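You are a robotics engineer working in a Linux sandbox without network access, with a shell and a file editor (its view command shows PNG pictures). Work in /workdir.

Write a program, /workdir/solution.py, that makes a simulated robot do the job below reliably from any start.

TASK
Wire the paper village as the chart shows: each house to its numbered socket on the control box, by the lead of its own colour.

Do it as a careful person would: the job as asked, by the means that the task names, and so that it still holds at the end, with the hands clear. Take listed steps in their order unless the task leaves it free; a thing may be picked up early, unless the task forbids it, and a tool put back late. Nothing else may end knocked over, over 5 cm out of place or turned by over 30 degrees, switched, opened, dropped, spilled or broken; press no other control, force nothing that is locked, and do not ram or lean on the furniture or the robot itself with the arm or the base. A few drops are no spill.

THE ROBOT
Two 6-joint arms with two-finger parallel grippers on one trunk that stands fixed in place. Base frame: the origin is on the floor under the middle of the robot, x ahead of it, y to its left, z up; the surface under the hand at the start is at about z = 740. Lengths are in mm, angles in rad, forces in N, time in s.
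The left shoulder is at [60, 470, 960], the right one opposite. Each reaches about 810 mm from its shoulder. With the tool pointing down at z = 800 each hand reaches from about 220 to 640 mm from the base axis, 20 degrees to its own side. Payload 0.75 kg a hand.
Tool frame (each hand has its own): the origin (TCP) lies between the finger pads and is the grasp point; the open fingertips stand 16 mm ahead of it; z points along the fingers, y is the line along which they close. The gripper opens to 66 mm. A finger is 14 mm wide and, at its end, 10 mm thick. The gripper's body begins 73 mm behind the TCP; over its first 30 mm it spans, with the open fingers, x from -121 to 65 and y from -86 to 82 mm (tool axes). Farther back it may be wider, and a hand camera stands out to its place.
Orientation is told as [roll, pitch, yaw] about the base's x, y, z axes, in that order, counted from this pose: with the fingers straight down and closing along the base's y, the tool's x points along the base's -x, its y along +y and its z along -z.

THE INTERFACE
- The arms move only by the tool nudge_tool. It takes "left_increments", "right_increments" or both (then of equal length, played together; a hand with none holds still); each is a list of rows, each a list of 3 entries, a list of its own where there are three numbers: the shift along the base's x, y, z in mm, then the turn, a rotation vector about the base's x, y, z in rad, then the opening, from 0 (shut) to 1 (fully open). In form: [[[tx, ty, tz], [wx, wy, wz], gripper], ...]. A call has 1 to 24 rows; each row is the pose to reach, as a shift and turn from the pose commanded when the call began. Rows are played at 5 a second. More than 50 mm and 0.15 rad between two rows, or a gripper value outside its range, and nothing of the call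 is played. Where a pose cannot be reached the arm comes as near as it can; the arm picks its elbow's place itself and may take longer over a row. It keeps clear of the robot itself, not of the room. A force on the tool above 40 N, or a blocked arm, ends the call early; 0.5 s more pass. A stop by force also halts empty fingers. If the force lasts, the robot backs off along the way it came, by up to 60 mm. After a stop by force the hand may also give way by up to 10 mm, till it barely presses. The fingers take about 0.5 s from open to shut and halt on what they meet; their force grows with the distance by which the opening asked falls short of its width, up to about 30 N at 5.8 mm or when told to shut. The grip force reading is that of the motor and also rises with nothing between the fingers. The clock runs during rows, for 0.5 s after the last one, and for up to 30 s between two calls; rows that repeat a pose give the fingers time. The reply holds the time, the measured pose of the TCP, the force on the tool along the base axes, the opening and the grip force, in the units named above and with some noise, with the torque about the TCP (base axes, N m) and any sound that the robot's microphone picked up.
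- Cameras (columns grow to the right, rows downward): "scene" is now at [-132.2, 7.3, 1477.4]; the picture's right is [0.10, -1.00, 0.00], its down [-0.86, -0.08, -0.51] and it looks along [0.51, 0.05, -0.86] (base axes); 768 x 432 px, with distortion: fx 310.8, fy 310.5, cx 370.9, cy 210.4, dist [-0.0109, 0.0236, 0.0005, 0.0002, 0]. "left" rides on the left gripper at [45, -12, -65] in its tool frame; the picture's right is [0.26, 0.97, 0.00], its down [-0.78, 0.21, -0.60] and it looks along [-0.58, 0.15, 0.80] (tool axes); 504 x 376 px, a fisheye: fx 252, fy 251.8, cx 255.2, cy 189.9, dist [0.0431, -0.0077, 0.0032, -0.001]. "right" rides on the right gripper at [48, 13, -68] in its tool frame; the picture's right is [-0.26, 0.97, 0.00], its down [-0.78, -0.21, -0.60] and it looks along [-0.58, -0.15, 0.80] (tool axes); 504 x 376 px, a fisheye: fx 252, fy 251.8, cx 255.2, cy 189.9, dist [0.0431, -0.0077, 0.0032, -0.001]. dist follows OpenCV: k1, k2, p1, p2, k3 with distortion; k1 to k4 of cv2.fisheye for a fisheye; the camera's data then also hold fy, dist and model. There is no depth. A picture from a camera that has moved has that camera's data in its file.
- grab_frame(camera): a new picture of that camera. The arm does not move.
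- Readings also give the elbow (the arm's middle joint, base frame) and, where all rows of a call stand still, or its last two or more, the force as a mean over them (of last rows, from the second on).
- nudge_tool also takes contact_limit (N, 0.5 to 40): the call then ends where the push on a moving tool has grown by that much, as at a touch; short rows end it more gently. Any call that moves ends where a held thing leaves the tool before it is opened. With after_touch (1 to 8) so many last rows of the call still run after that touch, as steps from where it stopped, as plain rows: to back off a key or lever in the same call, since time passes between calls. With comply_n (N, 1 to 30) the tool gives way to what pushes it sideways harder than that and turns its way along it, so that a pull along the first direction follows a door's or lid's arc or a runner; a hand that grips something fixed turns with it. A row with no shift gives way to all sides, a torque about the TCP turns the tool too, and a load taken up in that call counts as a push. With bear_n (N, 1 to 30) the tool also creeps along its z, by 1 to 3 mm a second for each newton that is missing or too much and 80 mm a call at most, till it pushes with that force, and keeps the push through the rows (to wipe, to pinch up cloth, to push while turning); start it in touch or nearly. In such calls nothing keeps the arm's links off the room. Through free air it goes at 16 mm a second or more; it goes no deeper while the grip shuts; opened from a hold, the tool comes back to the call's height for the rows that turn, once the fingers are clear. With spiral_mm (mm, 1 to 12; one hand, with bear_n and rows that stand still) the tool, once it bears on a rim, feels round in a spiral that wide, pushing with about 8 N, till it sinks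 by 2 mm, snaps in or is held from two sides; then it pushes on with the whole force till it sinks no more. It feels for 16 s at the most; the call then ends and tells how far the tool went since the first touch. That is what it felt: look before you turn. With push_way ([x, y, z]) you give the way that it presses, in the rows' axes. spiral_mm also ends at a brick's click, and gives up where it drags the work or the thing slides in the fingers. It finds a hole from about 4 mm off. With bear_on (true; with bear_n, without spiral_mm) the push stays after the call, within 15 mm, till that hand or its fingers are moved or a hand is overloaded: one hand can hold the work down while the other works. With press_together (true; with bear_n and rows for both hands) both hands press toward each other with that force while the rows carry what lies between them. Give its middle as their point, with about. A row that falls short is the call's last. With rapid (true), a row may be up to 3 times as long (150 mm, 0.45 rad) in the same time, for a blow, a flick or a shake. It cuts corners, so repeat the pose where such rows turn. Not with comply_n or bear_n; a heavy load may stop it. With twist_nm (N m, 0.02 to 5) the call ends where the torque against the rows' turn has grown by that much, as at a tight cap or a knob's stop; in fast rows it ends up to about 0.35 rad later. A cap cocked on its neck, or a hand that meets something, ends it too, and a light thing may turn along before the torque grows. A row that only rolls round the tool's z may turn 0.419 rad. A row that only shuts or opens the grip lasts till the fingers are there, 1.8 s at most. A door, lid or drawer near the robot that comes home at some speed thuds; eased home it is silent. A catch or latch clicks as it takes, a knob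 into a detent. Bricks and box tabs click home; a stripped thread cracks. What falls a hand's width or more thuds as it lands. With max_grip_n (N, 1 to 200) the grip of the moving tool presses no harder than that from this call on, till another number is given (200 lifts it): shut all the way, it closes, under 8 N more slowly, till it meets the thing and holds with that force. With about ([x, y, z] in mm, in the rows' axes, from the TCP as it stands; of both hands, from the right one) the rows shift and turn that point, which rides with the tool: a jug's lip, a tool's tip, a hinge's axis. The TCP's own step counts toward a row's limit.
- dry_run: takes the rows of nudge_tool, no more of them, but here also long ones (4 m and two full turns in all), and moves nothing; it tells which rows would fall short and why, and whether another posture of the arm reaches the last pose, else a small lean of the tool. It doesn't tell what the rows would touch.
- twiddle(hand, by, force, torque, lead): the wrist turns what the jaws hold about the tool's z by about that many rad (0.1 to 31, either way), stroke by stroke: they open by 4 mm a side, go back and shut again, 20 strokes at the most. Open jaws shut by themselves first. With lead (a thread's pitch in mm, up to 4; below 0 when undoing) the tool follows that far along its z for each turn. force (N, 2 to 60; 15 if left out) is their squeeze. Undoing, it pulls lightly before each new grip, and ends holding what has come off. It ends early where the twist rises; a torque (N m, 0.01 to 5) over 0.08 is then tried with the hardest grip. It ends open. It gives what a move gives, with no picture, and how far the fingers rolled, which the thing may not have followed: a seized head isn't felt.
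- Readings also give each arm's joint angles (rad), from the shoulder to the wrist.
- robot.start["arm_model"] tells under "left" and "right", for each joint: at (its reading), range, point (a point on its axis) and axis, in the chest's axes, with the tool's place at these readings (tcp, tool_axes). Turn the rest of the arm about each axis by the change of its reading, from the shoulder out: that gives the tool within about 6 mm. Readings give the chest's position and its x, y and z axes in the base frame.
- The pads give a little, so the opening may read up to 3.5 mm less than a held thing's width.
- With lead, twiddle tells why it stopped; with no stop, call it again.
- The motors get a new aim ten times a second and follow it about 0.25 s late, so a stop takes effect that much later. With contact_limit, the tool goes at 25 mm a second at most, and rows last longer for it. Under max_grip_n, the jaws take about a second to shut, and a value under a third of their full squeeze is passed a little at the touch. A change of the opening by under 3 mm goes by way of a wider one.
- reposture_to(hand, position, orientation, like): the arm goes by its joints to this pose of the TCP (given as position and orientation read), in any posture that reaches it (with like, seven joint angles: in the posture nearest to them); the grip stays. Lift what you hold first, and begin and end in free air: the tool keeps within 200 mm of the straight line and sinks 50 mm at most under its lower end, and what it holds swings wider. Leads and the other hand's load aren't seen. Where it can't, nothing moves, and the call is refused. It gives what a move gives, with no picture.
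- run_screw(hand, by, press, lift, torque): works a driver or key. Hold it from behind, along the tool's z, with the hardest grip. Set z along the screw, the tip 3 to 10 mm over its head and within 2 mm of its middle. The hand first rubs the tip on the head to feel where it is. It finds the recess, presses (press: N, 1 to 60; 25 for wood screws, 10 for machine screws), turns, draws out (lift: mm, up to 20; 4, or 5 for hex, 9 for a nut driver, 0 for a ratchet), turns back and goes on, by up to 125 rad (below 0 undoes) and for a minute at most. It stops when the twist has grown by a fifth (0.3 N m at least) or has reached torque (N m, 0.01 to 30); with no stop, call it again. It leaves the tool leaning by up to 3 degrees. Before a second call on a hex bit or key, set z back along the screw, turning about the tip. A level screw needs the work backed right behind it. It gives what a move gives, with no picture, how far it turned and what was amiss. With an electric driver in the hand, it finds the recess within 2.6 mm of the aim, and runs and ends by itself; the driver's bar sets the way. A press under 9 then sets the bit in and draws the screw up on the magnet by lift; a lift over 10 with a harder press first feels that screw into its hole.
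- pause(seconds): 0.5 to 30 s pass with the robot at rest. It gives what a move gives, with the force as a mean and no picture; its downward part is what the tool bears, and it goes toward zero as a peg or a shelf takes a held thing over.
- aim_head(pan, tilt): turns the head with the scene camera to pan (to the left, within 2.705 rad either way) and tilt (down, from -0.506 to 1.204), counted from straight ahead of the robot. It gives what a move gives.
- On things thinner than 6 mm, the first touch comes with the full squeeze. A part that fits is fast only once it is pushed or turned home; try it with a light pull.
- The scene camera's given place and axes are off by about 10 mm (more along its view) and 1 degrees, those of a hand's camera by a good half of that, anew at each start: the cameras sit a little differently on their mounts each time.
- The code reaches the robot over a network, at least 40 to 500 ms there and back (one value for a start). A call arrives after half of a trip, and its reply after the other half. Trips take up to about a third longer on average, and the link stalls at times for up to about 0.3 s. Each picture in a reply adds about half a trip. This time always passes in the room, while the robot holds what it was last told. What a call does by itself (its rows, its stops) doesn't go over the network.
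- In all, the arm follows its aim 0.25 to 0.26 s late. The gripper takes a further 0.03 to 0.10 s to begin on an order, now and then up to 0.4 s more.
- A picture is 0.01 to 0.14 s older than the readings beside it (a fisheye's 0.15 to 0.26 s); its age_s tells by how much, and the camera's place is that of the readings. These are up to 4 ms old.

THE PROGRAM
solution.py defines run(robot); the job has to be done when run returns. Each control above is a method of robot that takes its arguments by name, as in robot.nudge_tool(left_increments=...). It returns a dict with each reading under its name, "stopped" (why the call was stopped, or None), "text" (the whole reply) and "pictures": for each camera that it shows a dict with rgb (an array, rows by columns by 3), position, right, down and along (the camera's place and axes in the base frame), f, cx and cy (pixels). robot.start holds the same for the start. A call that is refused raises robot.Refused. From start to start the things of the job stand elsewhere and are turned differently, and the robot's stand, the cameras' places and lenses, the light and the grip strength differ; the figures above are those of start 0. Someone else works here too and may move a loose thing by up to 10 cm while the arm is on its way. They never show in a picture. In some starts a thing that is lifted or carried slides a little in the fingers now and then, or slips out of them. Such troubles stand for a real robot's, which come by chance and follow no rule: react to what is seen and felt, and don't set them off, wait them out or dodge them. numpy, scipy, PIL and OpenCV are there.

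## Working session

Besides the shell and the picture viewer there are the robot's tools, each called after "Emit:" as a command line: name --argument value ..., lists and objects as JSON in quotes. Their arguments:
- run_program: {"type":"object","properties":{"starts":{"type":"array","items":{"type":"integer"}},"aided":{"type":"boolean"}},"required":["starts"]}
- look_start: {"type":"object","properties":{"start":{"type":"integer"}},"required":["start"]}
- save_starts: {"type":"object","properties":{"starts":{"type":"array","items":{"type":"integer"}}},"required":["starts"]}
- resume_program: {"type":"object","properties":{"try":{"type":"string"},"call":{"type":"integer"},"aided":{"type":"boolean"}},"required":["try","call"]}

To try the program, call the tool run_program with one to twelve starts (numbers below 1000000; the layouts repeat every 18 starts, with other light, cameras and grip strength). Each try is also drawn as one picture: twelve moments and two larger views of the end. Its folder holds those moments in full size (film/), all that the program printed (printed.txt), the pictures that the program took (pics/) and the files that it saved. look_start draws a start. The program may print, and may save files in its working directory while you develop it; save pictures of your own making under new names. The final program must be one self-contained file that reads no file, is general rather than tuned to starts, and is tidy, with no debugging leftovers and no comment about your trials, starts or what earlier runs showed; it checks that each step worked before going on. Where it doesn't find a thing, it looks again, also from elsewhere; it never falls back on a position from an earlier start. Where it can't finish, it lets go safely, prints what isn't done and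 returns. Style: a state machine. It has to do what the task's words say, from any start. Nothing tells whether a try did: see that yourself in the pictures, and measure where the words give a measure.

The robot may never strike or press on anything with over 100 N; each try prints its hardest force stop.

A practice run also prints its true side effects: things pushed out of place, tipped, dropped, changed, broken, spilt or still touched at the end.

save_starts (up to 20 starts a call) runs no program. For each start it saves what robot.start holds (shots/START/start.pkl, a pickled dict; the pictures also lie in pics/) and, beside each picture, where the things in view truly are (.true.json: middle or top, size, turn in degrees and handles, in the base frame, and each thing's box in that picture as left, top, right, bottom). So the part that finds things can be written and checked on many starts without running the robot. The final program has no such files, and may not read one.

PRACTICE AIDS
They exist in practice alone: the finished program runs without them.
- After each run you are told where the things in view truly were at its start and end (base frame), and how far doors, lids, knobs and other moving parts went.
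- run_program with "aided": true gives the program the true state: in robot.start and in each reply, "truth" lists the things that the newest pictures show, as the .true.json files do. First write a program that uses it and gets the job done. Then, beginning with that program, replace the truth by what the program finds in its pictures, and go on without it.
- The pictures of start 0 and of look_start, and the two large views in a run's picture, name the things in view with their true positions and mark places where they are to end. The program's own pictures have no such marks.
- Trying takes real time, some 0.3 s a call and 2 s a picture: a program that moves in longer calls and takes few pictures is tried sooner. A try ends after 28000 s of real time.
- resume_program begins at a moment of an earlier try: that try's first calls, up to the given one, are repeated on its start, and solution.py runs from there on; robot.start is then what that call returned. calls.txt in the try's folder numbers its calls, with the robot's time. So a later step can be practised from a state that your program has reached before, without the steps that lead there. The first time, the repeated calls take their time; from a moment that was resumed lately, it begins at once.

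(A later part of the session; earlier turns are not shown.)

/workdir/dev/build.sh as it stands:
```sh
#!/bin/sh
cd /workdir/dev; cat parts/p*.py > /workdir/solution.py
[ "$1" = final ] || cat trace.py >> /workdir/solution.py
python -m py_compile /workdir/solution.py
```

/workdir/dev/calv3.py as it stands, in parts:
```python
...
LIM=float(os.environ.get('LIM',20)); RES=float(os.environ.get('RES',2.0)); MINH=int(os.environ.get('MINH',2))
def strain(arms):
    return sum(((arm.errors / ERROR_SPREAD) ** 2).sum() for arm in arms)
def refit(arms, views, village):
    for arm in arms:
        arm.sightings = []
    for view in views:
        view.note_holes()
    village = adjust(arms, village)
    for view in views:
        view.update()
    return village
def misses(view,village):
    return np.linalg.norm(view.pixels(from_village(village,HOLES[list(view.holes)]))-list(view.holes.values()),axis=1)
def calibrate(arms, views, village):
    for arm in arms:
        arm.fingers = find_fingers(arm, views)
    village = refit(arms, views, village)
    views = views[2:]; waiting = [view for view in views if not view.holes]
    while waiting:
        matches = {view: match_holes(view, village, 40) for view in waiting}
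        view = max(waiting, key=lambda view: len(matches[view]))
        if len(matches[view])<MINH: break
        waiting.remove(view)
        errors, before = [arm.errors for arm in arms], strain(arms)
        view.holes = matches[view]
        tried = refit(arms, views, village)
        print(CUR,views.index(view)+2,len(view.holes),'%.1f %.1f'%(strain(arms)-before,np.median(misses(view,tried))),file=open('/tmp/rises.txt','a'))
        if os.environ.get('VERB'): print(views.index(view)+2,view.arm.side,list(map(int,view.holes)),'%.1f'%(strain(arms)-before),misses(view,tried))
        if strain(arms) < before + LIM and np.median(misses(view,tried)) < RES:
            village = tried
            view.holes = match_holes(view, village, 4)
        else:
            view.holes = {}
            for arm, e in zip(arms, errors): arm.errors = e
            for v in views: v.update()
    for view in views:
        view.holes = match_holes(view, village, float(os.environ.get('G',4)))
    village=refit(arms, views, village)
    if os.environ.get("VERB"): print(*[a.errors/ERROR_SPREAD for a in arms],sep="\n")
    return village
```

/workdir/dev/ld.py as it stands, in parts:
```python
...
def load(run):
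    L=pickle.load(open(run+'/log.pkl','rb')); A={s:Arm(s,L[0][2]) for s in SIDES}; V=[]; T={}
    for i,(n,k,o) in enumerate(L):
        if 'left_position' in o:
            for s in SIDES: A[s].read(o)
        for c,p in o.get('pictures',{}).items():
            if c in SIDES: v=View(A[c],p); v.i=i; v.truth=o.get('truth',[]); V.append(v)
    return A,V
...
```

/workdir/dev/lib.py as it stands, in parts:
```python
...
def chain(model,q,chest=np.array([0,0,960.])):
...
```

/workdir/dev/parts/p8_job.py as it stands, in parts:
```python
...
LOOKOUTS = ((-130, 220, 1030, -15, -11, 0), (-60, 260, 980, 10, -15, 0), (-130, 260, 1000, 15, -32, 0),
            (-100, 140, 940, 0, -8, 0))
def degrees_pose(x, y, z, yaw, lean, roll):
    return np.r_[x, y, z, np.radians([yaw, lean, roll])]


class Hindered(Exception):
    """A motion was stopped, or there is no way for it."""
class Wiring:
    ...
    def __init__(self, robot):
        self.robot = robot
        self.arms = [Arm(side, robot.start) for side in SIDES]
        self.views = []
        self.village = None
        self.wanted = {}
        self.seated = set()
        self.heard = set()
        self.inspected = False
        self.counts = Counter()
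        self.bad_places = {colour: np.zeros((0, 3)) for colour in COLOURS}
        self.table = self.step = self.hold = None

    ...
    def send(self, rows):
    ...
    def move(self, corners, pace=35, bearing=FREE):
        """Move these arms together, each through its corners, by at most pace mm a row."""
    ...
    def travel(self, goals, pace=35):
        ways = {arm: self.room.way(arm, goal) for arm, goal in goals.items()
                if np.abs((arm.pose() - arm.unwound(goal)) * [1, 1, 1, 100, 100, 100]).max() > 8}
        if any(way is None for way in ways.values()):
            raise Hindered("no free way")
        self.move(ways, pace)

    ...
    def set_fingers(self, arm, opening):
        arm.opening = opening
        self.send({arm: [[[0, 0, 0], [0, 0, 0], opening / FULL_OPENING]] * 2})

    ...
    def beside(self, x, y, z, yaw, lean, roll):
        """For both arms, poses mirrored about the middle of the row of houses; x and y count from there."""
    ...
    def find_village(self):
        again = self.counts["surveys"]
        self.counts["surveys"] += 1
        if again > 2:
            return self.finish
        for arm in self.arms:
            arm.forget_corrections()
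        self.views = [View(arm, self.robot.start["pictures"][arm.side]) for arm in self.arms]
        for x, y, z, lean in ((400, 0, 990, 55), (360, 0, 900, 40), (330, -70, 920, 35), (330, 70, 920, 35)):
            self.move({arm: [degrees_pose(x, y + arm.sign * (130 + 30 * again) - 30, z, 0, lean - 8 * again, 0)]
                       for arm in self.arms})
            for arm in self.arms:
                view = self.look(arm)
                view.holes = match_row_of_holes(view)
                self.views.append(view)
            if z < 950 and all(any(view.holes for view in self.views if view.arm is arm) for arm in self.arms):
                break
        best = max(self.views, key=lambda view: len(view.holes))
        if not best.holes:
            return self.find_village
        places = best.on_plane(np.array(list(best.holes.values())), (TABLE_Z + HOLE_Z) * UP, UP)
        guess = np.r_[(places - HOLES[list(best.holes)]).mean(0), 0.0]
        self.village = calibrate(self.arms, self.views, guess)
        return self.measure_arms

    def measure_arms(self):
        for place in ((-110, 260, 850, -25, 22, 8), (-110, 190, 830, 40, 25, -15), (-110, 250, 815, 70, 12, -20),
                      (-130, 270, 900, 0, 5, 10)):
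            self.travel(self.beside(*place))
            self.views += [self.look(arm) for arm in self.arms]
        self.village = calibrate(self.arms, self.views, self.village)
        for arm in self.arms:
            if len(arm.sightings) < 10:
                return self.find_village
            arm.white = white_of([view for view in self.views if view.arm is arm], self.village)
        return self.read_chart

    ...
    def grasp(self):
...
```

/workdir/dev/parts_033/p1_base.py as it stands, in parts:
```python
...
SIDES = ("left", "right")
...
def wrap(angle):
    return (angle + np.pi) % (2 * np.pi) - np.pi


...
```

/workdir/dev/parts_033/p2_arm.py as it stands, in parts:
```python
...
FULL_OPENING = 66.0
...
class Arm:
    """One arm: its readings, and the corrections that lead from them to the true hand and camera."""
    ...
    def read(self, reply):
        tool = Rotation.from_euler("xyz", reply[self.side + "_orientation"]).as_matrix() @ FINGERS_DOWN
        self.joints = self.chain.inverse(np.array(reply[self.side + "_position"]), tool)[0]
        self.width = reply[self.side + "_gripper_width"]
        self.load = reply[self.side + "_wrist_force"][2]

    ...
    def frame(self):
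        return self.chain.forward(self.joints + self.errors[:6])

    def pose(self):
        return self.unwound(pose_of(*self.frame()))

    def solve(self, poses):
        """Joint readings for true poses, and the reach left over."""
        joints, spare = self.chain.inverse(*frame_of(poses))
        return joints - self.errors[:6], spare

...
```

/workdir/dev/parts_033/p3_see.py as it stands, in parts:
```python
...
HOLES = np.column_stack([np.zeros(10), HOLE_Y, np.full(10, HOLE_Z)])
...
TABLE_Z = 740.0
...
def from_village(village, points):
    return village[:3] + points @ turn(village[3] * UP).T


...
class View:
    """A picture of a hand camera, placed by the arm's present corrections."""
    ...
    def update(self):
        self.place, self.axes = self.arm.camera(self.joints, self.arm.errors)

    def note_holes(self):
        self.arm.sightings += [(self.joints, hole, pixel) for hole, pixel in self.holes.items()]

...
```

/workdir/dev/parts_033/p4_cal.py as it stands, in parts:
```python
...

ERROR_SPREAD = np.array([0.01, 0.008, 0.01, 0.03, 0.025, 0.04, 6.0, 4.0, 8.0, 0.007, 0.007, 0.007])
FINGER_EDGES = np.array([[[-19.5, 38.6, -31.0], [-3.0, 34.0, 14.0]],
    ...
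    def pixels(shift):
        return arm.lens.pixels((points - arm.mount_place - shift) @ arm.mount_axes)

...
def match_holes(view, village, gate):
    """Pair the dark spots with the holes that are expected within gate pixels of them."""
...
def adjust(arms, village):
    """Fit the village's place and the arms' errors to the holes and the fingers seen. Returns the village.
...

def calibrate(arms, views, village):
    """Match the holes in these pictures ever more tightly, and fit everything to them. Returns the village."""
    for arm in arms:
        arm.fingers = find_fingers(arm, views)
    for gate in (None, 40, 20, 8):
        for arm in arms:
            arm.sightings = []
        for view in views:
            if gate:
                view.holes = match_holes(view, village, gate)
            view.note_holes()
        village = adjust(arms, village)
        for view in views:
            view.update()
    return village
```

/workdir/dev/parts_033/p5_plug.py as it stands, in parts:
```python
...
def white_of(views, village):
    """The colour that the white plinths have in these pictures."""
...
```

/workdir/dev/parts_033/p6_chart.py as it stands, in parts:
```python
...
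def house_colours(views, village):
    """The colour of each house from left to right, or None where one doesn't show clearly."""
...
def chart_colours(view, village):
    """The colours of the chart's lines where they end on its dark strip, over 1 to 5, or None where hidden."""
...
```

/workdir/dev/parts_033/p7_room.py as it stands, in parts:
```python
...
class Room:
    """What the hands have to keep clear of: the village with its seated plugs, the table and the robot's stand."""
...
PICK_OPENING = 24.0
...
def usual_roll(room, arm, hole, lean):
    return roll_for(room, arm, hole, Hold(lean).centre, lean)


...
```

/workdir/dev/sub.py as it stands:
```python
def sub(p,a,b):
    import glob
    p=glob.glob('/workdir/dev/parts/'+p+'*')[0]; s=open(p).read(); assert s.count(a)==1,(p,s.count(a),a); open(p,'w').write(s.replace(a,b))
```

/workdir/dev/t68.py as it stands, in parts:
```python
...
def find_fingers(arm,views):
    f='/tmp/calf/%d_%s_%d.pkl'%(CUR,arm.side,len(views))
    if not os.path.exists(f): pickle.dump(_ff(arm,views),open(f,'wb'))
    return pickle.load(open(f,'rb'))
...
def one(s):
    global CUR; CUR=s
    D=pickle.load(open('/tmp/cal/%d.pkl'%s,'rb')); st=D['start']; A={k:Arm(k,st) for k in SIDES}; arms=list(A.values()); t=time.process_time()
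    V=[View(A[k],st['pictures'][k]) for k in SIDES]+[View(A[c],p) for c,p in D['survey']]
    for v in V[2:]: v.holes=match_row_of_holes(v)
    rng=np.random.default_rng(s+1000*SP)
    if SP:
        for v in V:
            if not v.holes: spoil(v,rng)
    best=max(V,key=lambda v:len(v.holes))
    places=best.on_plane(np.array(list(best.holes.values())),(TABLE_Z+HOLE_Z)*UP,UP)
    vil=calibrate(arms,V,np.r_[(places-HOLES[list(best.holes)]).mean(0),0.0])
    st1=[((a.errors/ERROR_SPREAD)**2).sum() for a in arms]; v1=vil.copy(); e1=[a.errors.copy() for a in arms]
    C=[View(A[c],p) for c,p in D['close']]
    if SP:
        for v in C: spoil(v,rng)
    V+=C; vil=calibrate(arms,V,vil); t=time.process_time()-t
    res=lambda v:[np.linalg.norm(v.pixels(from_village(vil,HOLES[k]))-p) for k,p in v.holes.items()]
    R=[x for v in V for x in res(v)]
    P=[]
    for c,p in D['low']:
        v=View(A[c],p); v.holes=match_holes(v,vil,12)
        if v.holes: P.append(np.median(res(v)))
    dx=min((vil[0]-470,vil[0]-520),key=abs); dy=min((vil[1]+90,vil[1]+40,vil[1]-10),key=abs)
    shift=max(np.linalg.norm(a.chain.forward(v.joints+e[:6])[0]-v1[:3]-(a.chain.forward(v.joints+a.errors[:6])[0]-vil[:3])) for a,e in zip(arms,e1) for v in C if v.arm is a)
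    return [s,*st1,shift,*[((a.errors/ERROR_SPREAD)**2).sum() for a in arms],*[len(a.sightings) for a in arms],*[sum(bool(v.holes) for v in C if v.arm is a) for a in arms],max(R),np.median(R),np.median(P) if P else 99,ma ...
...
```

```bash
cd /workdir/dev; python - <<'EOF'
from sub import sub
s=open('parts/p4_cal.py').read()
s=s[:s.index('def calibrate(')]+'''def strain(arms):
    """How unlikely the arms' corrections are."""
    return sum(((arm.errors / ERROR_SPREAD) ** 2).sum() for arm in arms)


def refit(arms, views, village):
    for arm in arms:
        arm.sightings = []
    for view in views:
        view.note_holes()
    village = adjust(arms, village)
    for view in views:
        view.update()
    return village


def calibrate(arms, views, village):
    """Fit everything to these pictures, taking in one by one those that agree with the rest. Returns the village."""
    for arm in arms:
        arm.fingers = find_fingers(arm, views)
    village = refit(arms, views, village)
    waiting = [view for view in views if not view.holes]
    while waiting:
        view = max(waiting, key=lambda view: len(match_holes(view, village, 40)))
        holes = match_holes(view, village, 40)
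        if len(holes) < 2:
            break
        waiting.remove(view)
        view.holes = holes
        errors, limit = [arm.errors for arm in arms], strain(arms) + 25
        tried = refit(arms, views, village)
        misses = view.pixels(from_village(tried, HOLES[list(holes)])) - list(holes.values())
        if strain(arms) < limit and np.median(np.linalg.norm(misses, axis=1)) < 2:
            village, view.holes = tried, match_holes(view, tried, 4)
        else:
            view.holes = {}
            for arm, before in zip(arms, errors):
                arm.errors = before
            village = refit(arms, views, village)
    for view in views:
        view.holes = match_holes(view, village, 4)
    return refit(arms, views, village)
'''
s=s.replace("np.array([0.01, 0.008, 0.01, 0.03, 0.025,","np.array([0.022, 0.008, 0.01, 0.045, 0.025,")
open('parts/p4_cal.py','w').write(s)
sub('p8',"""        self.views = [View(arm, self.robot.start["pictures"][arm.side]) for arm in self.arms]
""","""        self.views = []
""")
sub('p8',"""            if len(arm.sightings) < 10:
                return self.find_village
            arm.white = white_of([view for view in self.views if view.arm is arm], self.village)
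""","""            views = [view for view in self.views if view.arm is arm]
            if len(arm.sightings) < 10 or sum(bool(view.holes) for view in views) < 3 or strain([arm]) > 80:
                return self.find_village
            arm.white = white_of(views, self.village)
""")
s=open('t68.py').read()
s=s.replace("V=[View(A[k],st['pictures'][k]) for k in SIDES]+[View(A[c],p) for c,p in D['survey']]\n    for v in V[2:]:","V=[View(A[c],p) for c,p in D['survey']]\n    for v in V:")
s=s.replace("    res=lambda v","""    for a in arms: a.white=white_of([v for v in V if v.arm is a],vil)
    H=house_colours(V,vil); C_=Counter(tuple(r) for r in (chart_colours(v,vil) for v in V) if r)
    if not H or ' '.join(H)!='red yellow blue green pink' or list(C_)!=[tuple('yellow green pink red blue'.split())] or sum(C_.values())<2: print('chart',s,H,C_)
    res=lambda v""")
open('t68.py','w').write(s)
EOF
time python t68.py
```

```text
chart 39 ['red', 'yellow', 'blue', 'green', 'pink'] Counter({('yellow', 'green', 'pink', 'red', 'blue'): 1})
chart 46 ['red', 'yellow', 'blue', 'green', 'pink'] Counter({('yellow', 'green', 'pink', 'red', 'blue'): 1})
chart 67 ['red', 'yellow', 'blue', 'green', 'pink'] Counter({('yellow', 'green', 'pink', 'red', 'blue'): 1})
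chart 1010 ['red', 'yellow', 'blue', 'green', 'pink'] Counter({('yellow', 'green', 'pink', 'red', 'blue'): 1})
chart 1015 ['red', 'yellow', 'blue', 'green', 'pink'] Counter({('yellow', 'green', 'pink', 'red', 'blue'): 1})
chart 71 ['red', 'yellow', 'blue', 'green', 'pink'] Counter({('yellow', 'green', 'pink', 'red', 'blue'): 1})
s st1L st1R shift stL stR nL nR vL vR maxres medres medpred maxpred dx dy yaw cpu
0 [ 3.   1.9  1.5  3.7  2.2 16.  15.   4.   3.   0.4  0.1  0.6  1.3 -7.  -7.8 -1.   7.1]
50 [ 7.1  7.4  4.6  9.   7.6 19.  17.   4.   4.   1.   0.3  1.7  4.8  0.7 -0.6 -0.   9.6]
90 [16.7 13.1  7.6 20.2 14.1 20.8 19.   4.   4.   1.4  0.4  3.2  8.5  3.9  3.2  0.4 10.6]
100 [22.2 15.4 18.5 36.5 20.5 21.  21.   4.   4.   2.2  0.6  3.9 11.7  5.8  4.7  0.8 11.6]
bad 0 gross 9 mean pred 1.883
real	7m49.777s
user	14m42.488s
sys	0m16.846s
```

```bash
cd /workdir/dev; cat > t70.py <<'EOF'
from ld import *
# greatest lean with which each hole can be served, by the wrist's margin
old=Arm.reaches
def mk(m):
    def reaches(self,poses):
        j=self.solve(poses)[0]; return old(self,poses)&(j[...,4]*np.cos(j[...,3])>m)
    return reaches
seen={}
for f in sorted(glob.glob('../runs/0*/snaps.pkl')):
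    if int(f[8:11])<17: continue
    S=pickle.load(open(f,'rb'))
    if len(S)>20 and S[-1][2] is not None: seen[int(f.split('start')[1][:-10])%18]=(S[-1],f)
for l in sorted(seen):
    sn,f=seen[l]; st=pickle.load(open(f[:-9]+'log.pkl','rb'))[0][2]
    st=dict(st); A=[Arm(s,st) for s in SIDES]
    for a,e in zip(A,sn[3]): a.errors=e
    room=Room(sn[2],set()); out=[]
    for m in(-9,0.05):
        Arm.reaches=mk(m)
        out.append([max([0]+[L for L in range(20,46,2) for a in A if usual_roll(room,a,h,np.radians(L)) is not None]) for h in (0,1,4,7,8,9)])
    print(l,sn[2][:2],*out)
EOF
python t70.py
```

```text
0 [472.2   7.9] [44, 44, 44, 44, 44, 44] [44, 44, 44, 44, 44, 36]
1 [471.7  10.8] [44, 44, 44, 44, 44, 44] [44, 44, 44, 44, 44, 34]
2 [468.9 -37.7] [44, 44, 44, 44, 44, 44] [44, 44, 44, 44, 42, 28]
3 [473.3  11.6] [44, 44, 44, 44, 44, 44] [44, 44, 44, 44, 44, 36]
4 [470.1   8.1] [44, 44, 44, 44, 44, 44] [44, 44, 44, 44, 44, 36]
5 [518.5 -46.7] [44, 44, 44, 44, 44, 44] [44, 44, 44, 44, 44, 32]
6 [469.9   6.2] [44, 44, 44, 44, 44, 44] [42, 44, 44, 44, 44, 38]
7 [470.5   8.7] [44, 44, 44, 44, 44, 44] [44, 44, 44, 44, 44, 36]
8 [469.3 -38.5] [44, 44, 44, 44, 44, 44] [44, 44, 44, 44, 44, 30]
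9 [472.    7.8] [44, 44, 44, 44, 44, 44] [44, 44, 44, 44, 44, 36]
10 [515.1  13.9] [44, 44, 44, 44, 44, 44] [44, 44, 44, 44, 44, 38]
11 [474.8  12.6] [44, 44, 44, 44, 44, 44] [44, 44, 44, 44, 44, 34]
12 [471.  -91.3] [44, 44, 44, 44, 44, 44] [44, 44, 44, 44, 36, 26]
13 [465.4  10.1] [44, 44, 44, 44, 44, 44] [44, 44, 44, 44, 44, 34]
14 [468.9   8.7] [44, 44, 44, 44, 44, 44] [44, 44, 44, 44, 44, 36]
15 [522.8 -36.5] [44, 44, 44, 44, 44, 44] [44, 44, 44, 44, 42, 30]
16 [472.4   6.9] [44, 44, 44, 44, 44, 44] [44, 44, 44, 44, 44, 34]
17 [467.1   9.8] [44, 44, 44, 44, 44, 44] [42, 44, 44, 44, 44, 36]
```

```bash
cd /workdir/dev; cat > t71.py <<'EOF'
import pickle,glob,numpy as np,re
np.set_printoptions(precision=2,suppress=True,linewidth=200)
R=[]
for f in sorted(glob.glob('../runs/0[23]*/log.pkl')):
    L=pickle.load(open(f,'rb')); S=pickle.load(open(f[:-7]+'snaps.pkl','rb'))
    for a,b in zip(S,S[1:]):
        if a[1] not in('grasp','insert','tug','push_home','lay_down'): continue
        Q=[(s,o[s+'_joint angles']) for n,k,o in L[a[0]+1:b[0]+1] for s in('left','right') if s+'_increments' in k and s+'_joint angles' in o and o[s+'_position'][2]<800]
        if Q: R.append((a[1],Q[0][0],np.array([q for s,q in Q if s==Q[0][0]])))
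from collections import Counter
print(Counter(r[0] for r in R))
for tilt,m in((0,0.05),(0,0.1),(0.3,0.08),(0.4,0.08),(0.55,0.1)):
    c=Counter()
    for n,s,Q in R:
        sg=1 if s=='left' else -1; x=Q[:,5]*np.cos(Q[:,4]-sg*tilt)
        if x.min()<m: c[n,s[0],'near' if sg*Q[x.argmin(),4]>0 else 'other']+=1
    print(tilt,m,sum(c.values()),dict(c))
D=[]
for f in glob.glob('../runs/0[23]*/trace.txt'):
    st=None
    for l in open(f):
        g=re.search(r'== grasp.*stance \[ *(-?[\d.]+)',l)
        if g: st=float(g[1]); last=None
        g=re.search(r'hold \[.*lean (-?\d+)',l)
        if g and st is not None: last=float(g[1])
        if '== let_go' in l and st is not None and last is not None: D.append(last-st); st=None
print(len(D),np.percentile(D,[1,10,50,90,97,99]))
EOF
python t71.py
```

```text
Counter({'grasp': 418, 'insert': 361, 'tug': 133, 'push_home': 44, 'lay_down': 33})
0 0.05 9 {('grasp', 'r', 'near'): 1, ('insert', 'r', 'near'): 3, ('insert', 'l', 'other'): 1, ('grasp', 'l', 'other'): 1, ('grasp', 'l', 'near'): 2, ('push_home', 'r', 'near'): 1}
0 0.1 13 {('grasp', 'l', 'other'): 2, ('grasp', 'r', 'near'): 3, ('insert', 'r', 'near'): 4, ('insert', 'l', 'other'): 1, ('grasp', 'l', 'near'): 2, ('push_home', 'r', 'near'): 1}
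0.3 0.08 14 {('grasp', 'l', 'other'): 4, ('grasp', 'r', 'near'): 1, ('insert', 'l', 'other'): 4, ('insert', 'r', 'other'): 1, ('insert', 'r', 'near'): 2, ('grasp', 'l', 'near'): 1, ('push_home', 'r', 'near'): 1}
0.4 0.08 19 {('grasp', 'l', 'other'): 6, ('insert', 'l', 'other'): 7, ('grasp', 'r', 'near'): 1, ('insert', 'r', 'other'): 1, ('insert', 'r', 'near'): 2, ('grasp', 'l', 'near'): 1, ('push_home', 'r', 'near'): 1}
0.55 0.1 42 {('grasp', 'l', 'other'): 12, ('insert', 'l', 'other'): 24, ('grasp', 'r', 'near'): 1, ('insert', 'r', 'other'): 1, ('insert', 'r', 'near'): 2, ('grasp', 'l', 'near'): 1, ('push_home', 'r', 'near'): 1}
362 [-2.39 -1.    0.    2.    4.17 12.34]
```

```bash
cd /workdir/dev; python - <<'EOF'
s=open('t70.py').read()
s=s.replace("def mk(m):","def mk(t,m):").replace("np.cos(j[...,3])","np.cos(j[...,3]-self.sign*t)").replace("for m in(-9,0.05):","for m in((0,-9),(0,0.06),(0.3,0.08)):").replace("mk(m)\n","mk(*m)\n")
s=s.replace("out.append([max([0]+[L for L in range(20,46,2) for a in A if usual_roll(room,a,h,np.radians(L)) is not None]) for h in (0,1,4,7,8,9)])","out.append(' '.join('%d-%d'%(min(x),max(x)) for x in ([L for L in range(4,46,2) for a in A if usual_roll(room,a,h,np.radians(L)) is not None] or [0] for h in (0,4,8,9)))+' |')")
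s=s.replace("for l in sorted(seen):","for l in (0,2,5,8,10,12,15,17):")
open('t70.py','w').write(s)
EOF
python t70.py
```

```text
0 [472.2   7.9] 8-44 4-44 18-44 8-44 | 8-44 4-44 18-44 8-36 | 8-34 4-44 18-44 8-44 |
2 [468.9 -37.7] 8-44 4-44 18-44 8-44 | 8-44 4-44 18-42 8-28 | 8-38 4-44 18-44 8-36 |
5 [518.5 -46.7] 8-44 4-44 18-44 8-44 | 8-44 4-44 18-42 8-30 | 8-40 4-44 18-44 8-38 |
8 [469.3 -38.5] 8-44 4-44 18-44 8-44 | 8-44 4-44 18-44 8-30 | 8-40 4-44 18-44 8-38 |
10 [515.1  13.9] 8-44 4-44 18-44 8-44 | 8-44 4-44 18-44 8-38 | 8-36 4-44 18-44 8-44 |
12 [471.  -91.3] 8-44 4-44 18-44 8-44 | 8-44 4-44 18-36 8-26 | 8-42 4-44 18-44 8-28 |
15 [522.8 -36.5] 8-44 4-44 18-44 8-44 | 8-44 4-44 18-42 8-30 | 8-40 4-44 18-44 8-38 |
17 [467.1   9.8] 8-44 4-44 18-44 8-44 | 8-42 4-44 18-44 8-36 | 8-30 4-44 18-44 8-44 |
```

```bash
cd /workdir/dev; cat > t72.py <<'EOF'
import re,glob,numpy as np
E=[]
for f in sorted(glob.glob('../runs/0[23]*/trace.txt')):
    st=''
    for l in open(f):
        if '==' in l: st=l.split('==')[1].split()[0]
        g=re.search(r' ([lr]) (\d+) \[(.*?)\] e \[(.*?)\] F \[(.*?)\] w ([\d.]+)(.*)',l)
        if g:
            e=np.array(g[4].split(),float); E.append([np.linalg.norm(e[:3]),np.abs(e[3:]).max()])
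            if E[-1][0]>22 or E[-1][1]>8: print(f[8:22],st,l[:230].rstrip())
print(len(E),np.percentile(E,[50,99,99.9],axis=0))
EOF
python t72.py | cut -c1-250 | tail -25
```

```text
020_start41/tr tug 114 t1012    r 15 [ 304.3 -160.5  773.6    2.7    5.     0. ] e [ 25.2 -25.8   0.7  -2.3   0.4  -1.8] F [12.1 -9.   2.6] w 2.3
020_start41/tr tug 115 t1014    r 2 [ 304.3 -160.5  773.6    2.7    5.     0. ] e [ 20.2 -18.5   0.6  -1.3   0.7  -1.3] F [11.9 -6.   2.1] w 25.1
020_start41/tr look_over_table 116 t1017    r 12 [ 384.  -319.1 1030.    15.   -11.    -0. ] e [-16.5  16.    0.2   0.7  -1.4   1.3] F [-5.4 -2.4 -2.6] w 24.3
024_start36/tr grasp 962 t1697    r 18 [444.5 124.6 810.    0.   24.5   0. ] e [-51.  -48.3  37.8  -0.4  -0.4  -0.1] F [-2.1 -2.7  1.5] w 11.5 right hand out of reach, approached as far as the arm can: row 14 (row 14: joint 2 at its end (1 is at the 
024_start36/tr grasp 963 t1699    r 2 [444.5 124.6 810.    0.   24.5   0. ] e [-50.7 -48.1  38.3  -0.1  -0.2  -0.1] F [-1.7 -3.   1.4] w 24.0
024_start38/tr grasp 152 t337    l 15 [179.4  84.9 800.   80.2   5.7   0. ] e [17.6 -0.6 13.5 -0.1 -0.6 -0.2] F [-0.2 -2.9  0.4] w 11.7 left hand out of reach, approached as far as the arm can: row 14 (row 14: the arm would meet the robot's body; sho
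024_start39/tr grasp 160 t369    r 22 [444.5 127.1 810.    0.   24.6   0. ] e [-48.8 -87.2  44.7 -20.7  -1.   -0.3] F [1.3 1.5 0.1] w 11.8 right hand out of reach, approached as far as the arm can: row 15 (row 15: joint 2 at its end (1 is at the shou
024_start39/tr grasp 161 t370    r 2 [444.5 127.1 810.    0.   24.6   0. ] e [-49.4 -88.2  43.  -20.7  -1.1  -0.7] F [-1.6 -3.5  0.9] w 23.6
024_start44/tr tug 416 t782    l 10 [376.6 -39.5 775.8  10.9   5.  -10. ] e [23.1 12.7  4.6  1.9  0.8 -0.5] F [1.  6.5 1.7] w 2.3
024_start44/tr tug 586 t1057    l 10 [376.6 -39.6 775.8  13.5   5.  -10. ] e [20.3 12.   6.   1.6  1.  -0.8] F [0.6 7.2 2.2] w 3.1
024_start46/tr grasp 251 t440    l 14 [394.9 195.3 880.   28.6  24.8   0. ] e [13.1 16.7 -8.8  1.9 -1.   2.1] F [ 12.7  -1.1 -12.6] w 11.9
033_start83/tr tug 113 t229    l 12 [383.8  -2.1 773.6  27.5   5.    0. ] e [22.1 18.8 -4.   2.   0.8  0.8] F [4.  5.8 3.2] w 1.8
11661 [[ 3.1144823   0.4       ]
 [13.80184364  2.3       ]
 [21.74974059  3.        ]]
```

```bash
cd /workdir/dev; python - <<'EOF'
from sub import sub
sub('p2',"""        self.load = reply[self.side + "_wrist_force"][2]
""","""        self.load = reply[self.side + "_wrist_force"][2]
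        twist, kink = reply[self.side + "_joint angles"][4:6]
        self.turned_over = abs(twist) > 2.2 or kink < 0
""")
sub('p2',"""    def reaches(self, poses):
        joints, spare = self.solve(poses)
        within = (joints > self.chain.range[:, 0] + 0.06) & (joints < self.chain.range[:, 1] - 0.06)
        return within.all(-1) & (joints[..., 4] > 0.25) & (spare > 12)
""","""    def reaches(self, poses):
        \"\"\"Whether the poses lie within the joints' travel, with the wrist bent to its usual side of straight.\"\"\"
        joints, spare = self.solve(poses)
        within = (joints > self.chain.range[:, 0] + 0.06) & (joints < self.chain.range[:, 1] - 0.06)
        twist, kink = joints[..., 3], joints[..., 4]
        return within.all(-1) & (kink > 0.25) & (kink * np.cos(twist) > 0.07) & (spare > 12)

    def is_astray(self):
        miss = self.pose() - self.aim
        return self.turned_over or np.linalg.norm(miss[:3]) > 40 or np.abs(wrap(miss[3:])).max() > 0.25
""")
sub('p7',"""            roll = usual_roll(room, arm, hole, np.radians(lean))
            if roll is not None:
                detours""","""            roll, steeper = (usual_roll(room, arm, hole, np.radians(lean + more)) for more in (0, 4))
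            if roll is not None and steeper is not None:
                detours""")
sub('p8',"""                       for arm, path in paths.items()})
""","""                       for arm, path in paths.items()})
            if any(arm.is_astray() for arm in paths):
                raise Hindered("a hand didn't get where it was sent")
""")
sub('p8',"usual, stance = np.radians([25, 0]),","usual, stance = np.radians([20, 0]),")
sub('p8',"""    def recover(self):
""","""    def turn_wrist_back(self, arm):
        \"\"\"Lift a hand whose wrist has turned over, and bring the arm into its usual posture.\"\"\"
        _, y, z = arm.frame()[0]
        top = max(z, TABLE_Z + 260)
        self.send({arm: [[[0, 0, rise], [0, 0, 0], arm.opening / FULL_OPENING] for rise in np.linspace(0, top - z, 9)]})
        arm.read(self.robot.reposture_to(hand=arm.side, position=[350, y, top], orientation=[0, 0, 0],
                                         like=self.robot.start[arm.side + "_joint angles"]))
        arm.aim = arm.pose()

    def recover(self):
""")
sub('p8',"""            self.set_fingers(step.arm, PICK_OPENING)
        self.move({arm: [shifted""","""            self.set_fingers(step.arm, PICK_OPENING)
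        for arm in self.arms:
            if arm.turned_over:
                self.turn_wrist_back(arm)
        self.move({arm: [shifted""")
EOF
cat opts.py; cat hook_fault.py | head -20; cat rec.py
```

```text
TMAX=2400; NMAX=11; RESUME=None
STATES='find_village measure_arms read_chart look_over_table tug approach grasp put_back leave_lying carry insert push_home let_go lay_down recover inspect finish'
HOOK=None
def hook(job,r,T):
    """Drop the held plug on purpose at awkward places, to practise the recoveries."""
    rng=np.random.default_rng(int(abs(r.start['left_position'][0]*1000+r.start['right_position'][1]*10)))
    kinds=list(rng.permutation(['hang','top','face','mid']))[:3]; when=sorted(rng.choice([1,3,5,7,9],3,replace=False)); carry=job.carry
    def faulty():
        n=len(job.seated); arm=job.step.arm
        if when and n>=when[0] and job.holes_of(job.step.colour,True):
            when.pop(0); k=kinds.pop(0); a=from_village(job.village,HOLES[job.holes_of(job.step.colour,True)[0]]); y=np.clip(a[1]+np.clip(arm.pose()[1]-a[1],-130,130),-330,230); f=job.village[0]; lean=arm.pose()[4]
            goal={'hang':np.r_[f-290,y,800,np.clip(arm.pose()[3],-1.4,1.4),0.1,0],'top':np.r_[f+12,job.village[1]+np.clip(y-job.village[1],-60,60),830,0,lean,0],
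                  'face':np.r_[f-28,a[1]+np.sign(y-a[1])*45,810,0,lean,0],'mid':np.r_[f-120,y,880,0.5,lean,0]}[k]
            try: job.travel({arm:goal},25)
            except Hindered as e: T('!! fault failed',k,e); return carry()
            job.set_fingers(arm,24.); print('FAULT',k,job.step.colour); job.move({arm:[shifted(arm.pose(),60*UP)]},15); return job.look_over_table
        return carry()
    job.carry=faulty
import pickle,numpy as np
def strip(o):
    o=dict(o)
    if 'pictures' in o: o['pictures']={c:{k:v for k,v in p.items() if k!='rgb'} for c,p in o['pictures'].items()}
    return o
class Rec:
    """Development wrapper: logs every call (pictures are in pics/)."""
    def __init__(s,r): s._r=r; s.start=r.start; s.Refused=r.Refused; s.log=[('start',{},strip(r.start))]; s.last=r.start; s.notes=[]
    def __getattr__(s,n):
        f=getattr(s._r,n)
        def g(**k):
            try: o=f(**k)
            except s.Refused as e:
                s.log.append((n,k,{'refused':str(e)})); raise
            s.log.append((n,k,strip(o)))
            if 'left_position' in o: s.last=o
            return o
        return g
    def save(s): pickle.dump(s.log,open('log.pkl','wb'))
```

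```bash
cd /workdir/dev; cat > hook_flip.py <<'EOF'
def hook(job,r,T):
    """Steer a wrist round the far side of straight, to practise turning it back."""
    look=job.look_over_table; todo=[1,0]
    def faulty():
        if todo and len(job.seated)>=2-len(todo):
            arm=job.arms[todo.pop(0)]; job.step=None; s=arm.sign
            job.travel(job.beside(*LOOKOUTS[0]))
            print('FAULT',arm.side)
            job.move({arm:[degrees_pose(390,s*420,870,0,20,0),degrees_pose(390,s*420,850,0,20,s*18),degrees_pose(390,s*420,850,0,58,s*18)]})
            job.move({arm:[degrees_pose(390,s*420,850,0,58,-s*18)]})
            job.move({arm:[degrees_pose(390,s*420,870,0,20,0)]})
        return look()
    job.look_over_table=faulty
EOF
sed -i "s/^HOOK=.*/HOOK='hook_flip.py'/; s/NMAX=11/NMAX=3/" opts.py; ./build.sh; python lint.py
```

```text
unused run now
once now
attrs never read set()
long 1656 188
long 1659 141
long 1664 177
long 1667 159
long 1673 138
long 1680 229
long 1681 128
long 1682 161
long 1684 174
long 1685 138
long 1686 203
long 1697 260
long 1703 155
long 1714 157
long 1721 152
1722 lines
```

Emit:
run_program --starts '[102,112]'

```text
start 102: the program ran to its end; ended at 375 s after 154 calls; force stops 0; side effects: none; picture: runs/039_start102/film.png
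truly, at the start (base frame, mm): green lead middle [228.0, -221.0, 743.0]; green plug middle [224.0, 42.0, 746.0], turned 1.0 degrees; green plug middle [232.0, -484.0, 746.0], turned 1.0 degrees; red lead middle [405.0, -272.0, 743.0]; red plug middle [440.0, -11.0, 747.0], turned -8.0 degrees; red plug middle [366.0, -533.0, 747.0], turned -8.0 degrees; pink lead middle [312.0, -182.0, 743.0]; pink plug middle [330.0, 80.0, 746.0], turned -4.0 degrees; pink plug middle [293.0, -444.0, 746.0], turned -4.0 degrees; yellow lead middle [403.0, -238.0, 743.0]; yellow plug middle [382.0, 11.0, 746.0], turned 2.0 degrees; yellow plug middle [419.0, -484.0, 747.0], turned -20.0 degrees; blue lead middle [391.0, -150.0, 744.0]; blue plug middle [394.0, 111.0, 746.0], turned -5.0 degrees; blue plug middle [381.0, -410.0, 750.0], turned 4.0 degrees
truly, at the end (base frame, mm): green lead middle [228.0, -221.0, 743.0]; green plug middle [224.0, 42.0, 747.0], turned 1.0 degrees; green plug middle [232.0, -484.0, 747.0], turned 1.0 degrees; red lead middle [338.0, -280.0, 743.0]; red plug middle [303.0, -29.0, 747.0], turned -14.0 degrees; pink lead middle [310.0, -181.0, 743.0]; pink plug middle [330.0, 81.0, 746.0], turned -2.0 degrees; pink plug middle [292.0, -444.0, 747.0], turned -4.0 degrees; yellow lead middle [328.0, 12.0, 757.0]; yellow plug middle [457.0, 69.0, 774.0], turned -88.0 degrees; yellow plug middle [458.0, -18.0, 774.0], turned 90.0 degrees; blue lead middle [341.0, -135.0, 750.0]; blue plug middle [345.0, 107.0, 748.0], turned -5.0 degrees; blue plug middle [458.0, -250.0, 774.0], turned -90.0 degrees; wiring chart middle [730.0, -85.0, 903.0], turned -82.0 degrees
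19 FAULT right
20 hindered: a hand didn't get where it was sent
76 FAULT left
77 hindered: a hand didn't get where it was sent
154 cut [1, 2, 7]
154 rounds 5 t 374.8 cpu 120

start 112: the program ran to its end; ended at 331 s after 143 calls; force stops 0; side effects: none; picture: runs/039_start112/film.png
truly, at the start (base frame, mm): green lead middle [237.0, 3.0, 743.0]; green plug middle [236.0, 266.0, 746.0], turned 1.0 degrees; green plug middle [239.0, -260.0, 746.0], turned 1.0 degrees; red lead middle [280.0, -10.0, 743.0]; red plug middle [280.0, 253.0, 746.0], turned 0.0 degrees; red plug middle [281.0, -273.0, 746.0], turned 0.0 degrees; pink lead middle [318.0, -95.0, 743.0]; pink plug middle [320.0, 168.0, 746.0], turned 0.0 degrees; pink plug middle [315.0, -358.0, 746.0], turned 0.0 degrees; yellow lead middle [360.0, -55.0, 743.0]; yellow plug middle [354.0, 208.0, 746.0], turned 2.0 degrees; yellow plug middle [367.0, -317.0, 746.0], turned 2.0 degrees; blue lead middle [433.0, -66.0, 743.0]; blue plug middle [429.0, 196.0, 746.0], turned 1.0 degrees; blue plug middle [437.0, -329.0, 746.0], turned 1.0 degrees; wiring chart middle [697.0, -18.0, 903.0], turned -88.0 degrees
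truly, at the end (base frame, mm): green lead middle [236.0, 3.0, 743.0]; green plug middle [236.0, 266.0, 747.0], turned 1.0 degrees; green plug middle [239.0, -260.0, 747.0], turned 0.0 degrees; red lead middle [280.0, -10.0, 743.0]; red plug middle [280.0, 253.0, 747.0], turned 0.0 degrees; red plug middle [281.0, -273.0, 747.0], turned 0.0 degrees; pink lead middle [318.0, -95.0, 743.0]; pink plug middle [320.0, 168.0, 747.0], turned 0.0 degrees; pink plug middle [315.0, -358.0, 747.0], turned 0.0 degrees; yellow lead middle [360.0, 32.0, 753.0]; yellow plug middle [332.0, 194.0, 747.0], turned -164.0 degrees; yellow plug middle [457.0, 81.0, 774.0], turned 97.0 degrees; blue lead middle [345.0, -44.0, 757.0]; blue plug middle [456.0, -61.0, 774.0], turned -93.0 degrees; blue plug middle [458.0, -150.0, 774.0], turned 88.0 degrees; wiring chart middle [697.0, -18.0, 903.0], turned -88.0 degrees
19 FAULT right
20 hindered: a hand didn't get where it was sent
81 FAULT left
82 hindered: a hand didn't get where it was sent
143 cut [2, 6, 7]
143 rounds 4 t 330.2 cpu 104
```

```bash
cd /workdir/dev; python - <<'EOF'
import pickle,numpy as np
for s,rng in((102,(20,24)),(102,(77,81)),(112,(20,24))):
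    L=pickle.load(open(f'../runs/039_start{s}/log.pkl','rb'))
    side='right' if rng[0]<50 else 'left'
    for i in range(*rng):
        n,k,o=L[i]
        if side+'_position' in o: print(s,i,n,o['time'],o[side+'_position'],o[side+'_joint angles'],o['stopped'],[l[:90] for l in o['text'].split('\n') if 'reach' in l or 'posture' in l])
        else: print(s,i,n,o.get('refused'))
EOF
grep -A7 "^2[0-4] t" ../runs/039_start102/trace.txt | cut -c1-170 | head -14; grep "seat\|press\|hold" ../runs/039_start112/trace.txt | cut -c1-120
```

```text
102 20 nudge_tool 49.6 [378.6, -408.1, 854.5] [0.52, 0.147, 0.0, 2.766, -2.381, 0.864, 2.618] None []
102 21 nudge_tool 52.2 [375.2, -408.1, 988.6] [0.525, -0.473, 0.0, 2.611, -1.424, 0.559, 1.431] None []
102 22 reposture_to 54.8 [344.8, -418.9, 993.4] [0.18, -0.187, 0.0, 2.002, -0.005, 1.349, 0.188] None []
102 23 nudge_tool 57.5 [443.7, -438.3, 942.4] [0.096, 0.134, 0.0, 1.801, -0.028, 1.18, 0.115] None []
102 77 nudge_tool 200.6 [378.4, 408.9, 859.3] [0.503, 0.105, 0.0, 2.772, -2.393, 0.822, 2.615] None []
102 78 nudge_tool 203.2 [374.3, 411.0, 988.1] [0.503, -0.485, 0.0, 2.616, -1.403, 0.531, 1.414] None []
102 79 reposture_to 205.8 [345.3, 417.7, 993.7] [0.185, -0.187, 0.0, 2.002, -0.005, 1.347, 0.185] None []
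102 80 nudge_tool 209.5 [443.3, 144.5, 937.2] [0.721, 0.534, 0.0, 1.21, -0.042, 1.382, 0.759] None []
112 20 nudge_tool 48.8 [379.4, -403.8, 859.2] [0.532, 0.134, 0.0, 2.766, -2.381, 0.867, 2.618] None []
112 21 nudge_tool 51.4 [376.7, -406.9, 992.4] [0.527, -0.476, 0.0, 2.609, -1.442, 0.557, 1.447] None []
112 22 reposture_to 54.0 [345.8, -416.8, 993.8] [0.187, -0.185, 0.0, 1.998, -0.003, 1.349, 0.187] None []
112 23 nudge_tool 56.7 [441.3, -334.4, 941.9] [0.354, 0.202, 0.0, 1.709, -0.026, 1.213, 0.37] None []
20 t50    r 19 [ 390. -420.  850.   -0.   58.  -18.] e [-1.2 -0.3  0.4  0.7  0.2 -0.4] F [ 2.7 -0.2  4.5] w 66.0
20 t50 !! hindered: a hand didn't get where it was sent
20 t50 == recover  cpu 18
21 t52    r 9 [ 390. -420.  850.   -0.   58.  -18.] e [ -6.9   3.1 130.3   2.1  -2.2   0.2] F [-0.7 -0.2 -3.2] w 66.0
22 t55 == inspect  cpu 18
23 t58    l 8 [438.5 144.8 930.    0.    0.    0. ] e [-2.2  1.8 -3.  -0.2 -0.1  0.3] F [ 3.4 -3.   1.2] w 65.9
23 t58    r 8 [ 437.6 -435.2  930.    -0.     0.    -0. ] e [ 4.  -1.8  1.8  0.2  0.9  0.6] F [-6.3 -0.1 -0.8] w 66.0
26 t61    l 8 [438.4  59.8 930.    0.    0.    0. ] e [-2.8 -0.9 -1.6  0.   0.1  0.1] F [-8.   9.8 -2.1] w 65.9
26 t61    r 8 [ 437.9 -275.2  930.    -0.     0.    -0. ] e [ 1.1  0.2 -0.8  0.8 -0.  -0.6] F [-5.7 -3.  -1.2] w 66.0
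29 t65    l 7 [378.4  74.9 890.    0.   15.    0. ] e [-1.2 -0.   3.  -0.4  0.3  0.1] F [ 4.9 -7.5 -0.7] w 65.9
29 t65    r 7 [ 377.7 -365.1  890.    -0.    15.    -0. ] e [ 1.2 -0.8  6.8 -0.8  0.8  0.9] F [ 4.4  2.6 -0.8] w 66.0
31 t65 == look_over_table  cpu 20
32 t70    l 10 [ 338.4   74.9 1030.   -15.   -11.     0. ] e [ 2.9 -2.6 -0.1  0.7 -0.3 -0.2] F [-6.6  8.1 -3.4] w 65.9
32 t70    r 10 [ 337.7 -365.1 1030.    15.   -11.    -0. ] e [ 2.3  0.8 -1.3  0.4 -0.8  0.2] F [-4.8 -2.  -2.7] w 66.0
70 t181    hold [ 1.9 -0.2 -1.9  0.6] lean 26 L0.63 holes [] 
73 t187    hold [ 1.6  0.1 -1.4  0. ] lean 26 L0.65 holes [7, 9] 
76 t193    press 3 gap 6.1 (0, 1)
77 t196    press 12.0 gap -1.4 (0, 1)
80 t199    seat 7 blue gap 0.0 
105 t246    hold [ 3.3  0.1 -1.3  0.9] lean 26 L0.60 holes [] 
108 t252    hold [ 3.9 -0.3 -1.6 -0.4] lean 25 L0.59 holes [1, 6] 
111 t258    press 3 gap 5.0 (0, 1)
112 t260    press 12.0 gap -1.8 (0, 1)
115 t263    seat 6 blue gap 2.75 
133 t310    hold [ 1.1  0.  -0.2  1.1] lean 26 L0.75 holes [] 
136 t318    hold [ 1.7  0.1  0.1 -0.2] lean 26 L0.70 holes [2] 
139 t324    press 3 gap 8.2 (0, 1)
140 t327    press 12.0 gap 2.4 (0, 1)
143 t330    seat 2 yellow gap 0.25 
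```

```bash
cd /workdir/dev; sed -i "s/^HOOK=.*/HOOK=None/; s/NMAX=3/NMAX=11/" opts.py; cat opts.py; ./build.sh final; python lint.py; ./build.sh; cp -r parts parts_040; rm -rf ../runs/024_*/pics ../runs/025_*/pics
```

```text
TMAX=2400; NMAX=11; RESUME=None
STATES='find_village measure_arms read_chart look_over_table tug approach grasp put_back leave_lying carry insert push_home let_go lay_down recover inspect finish'
HOOK=None
attrs never read set()
1645 lines
```

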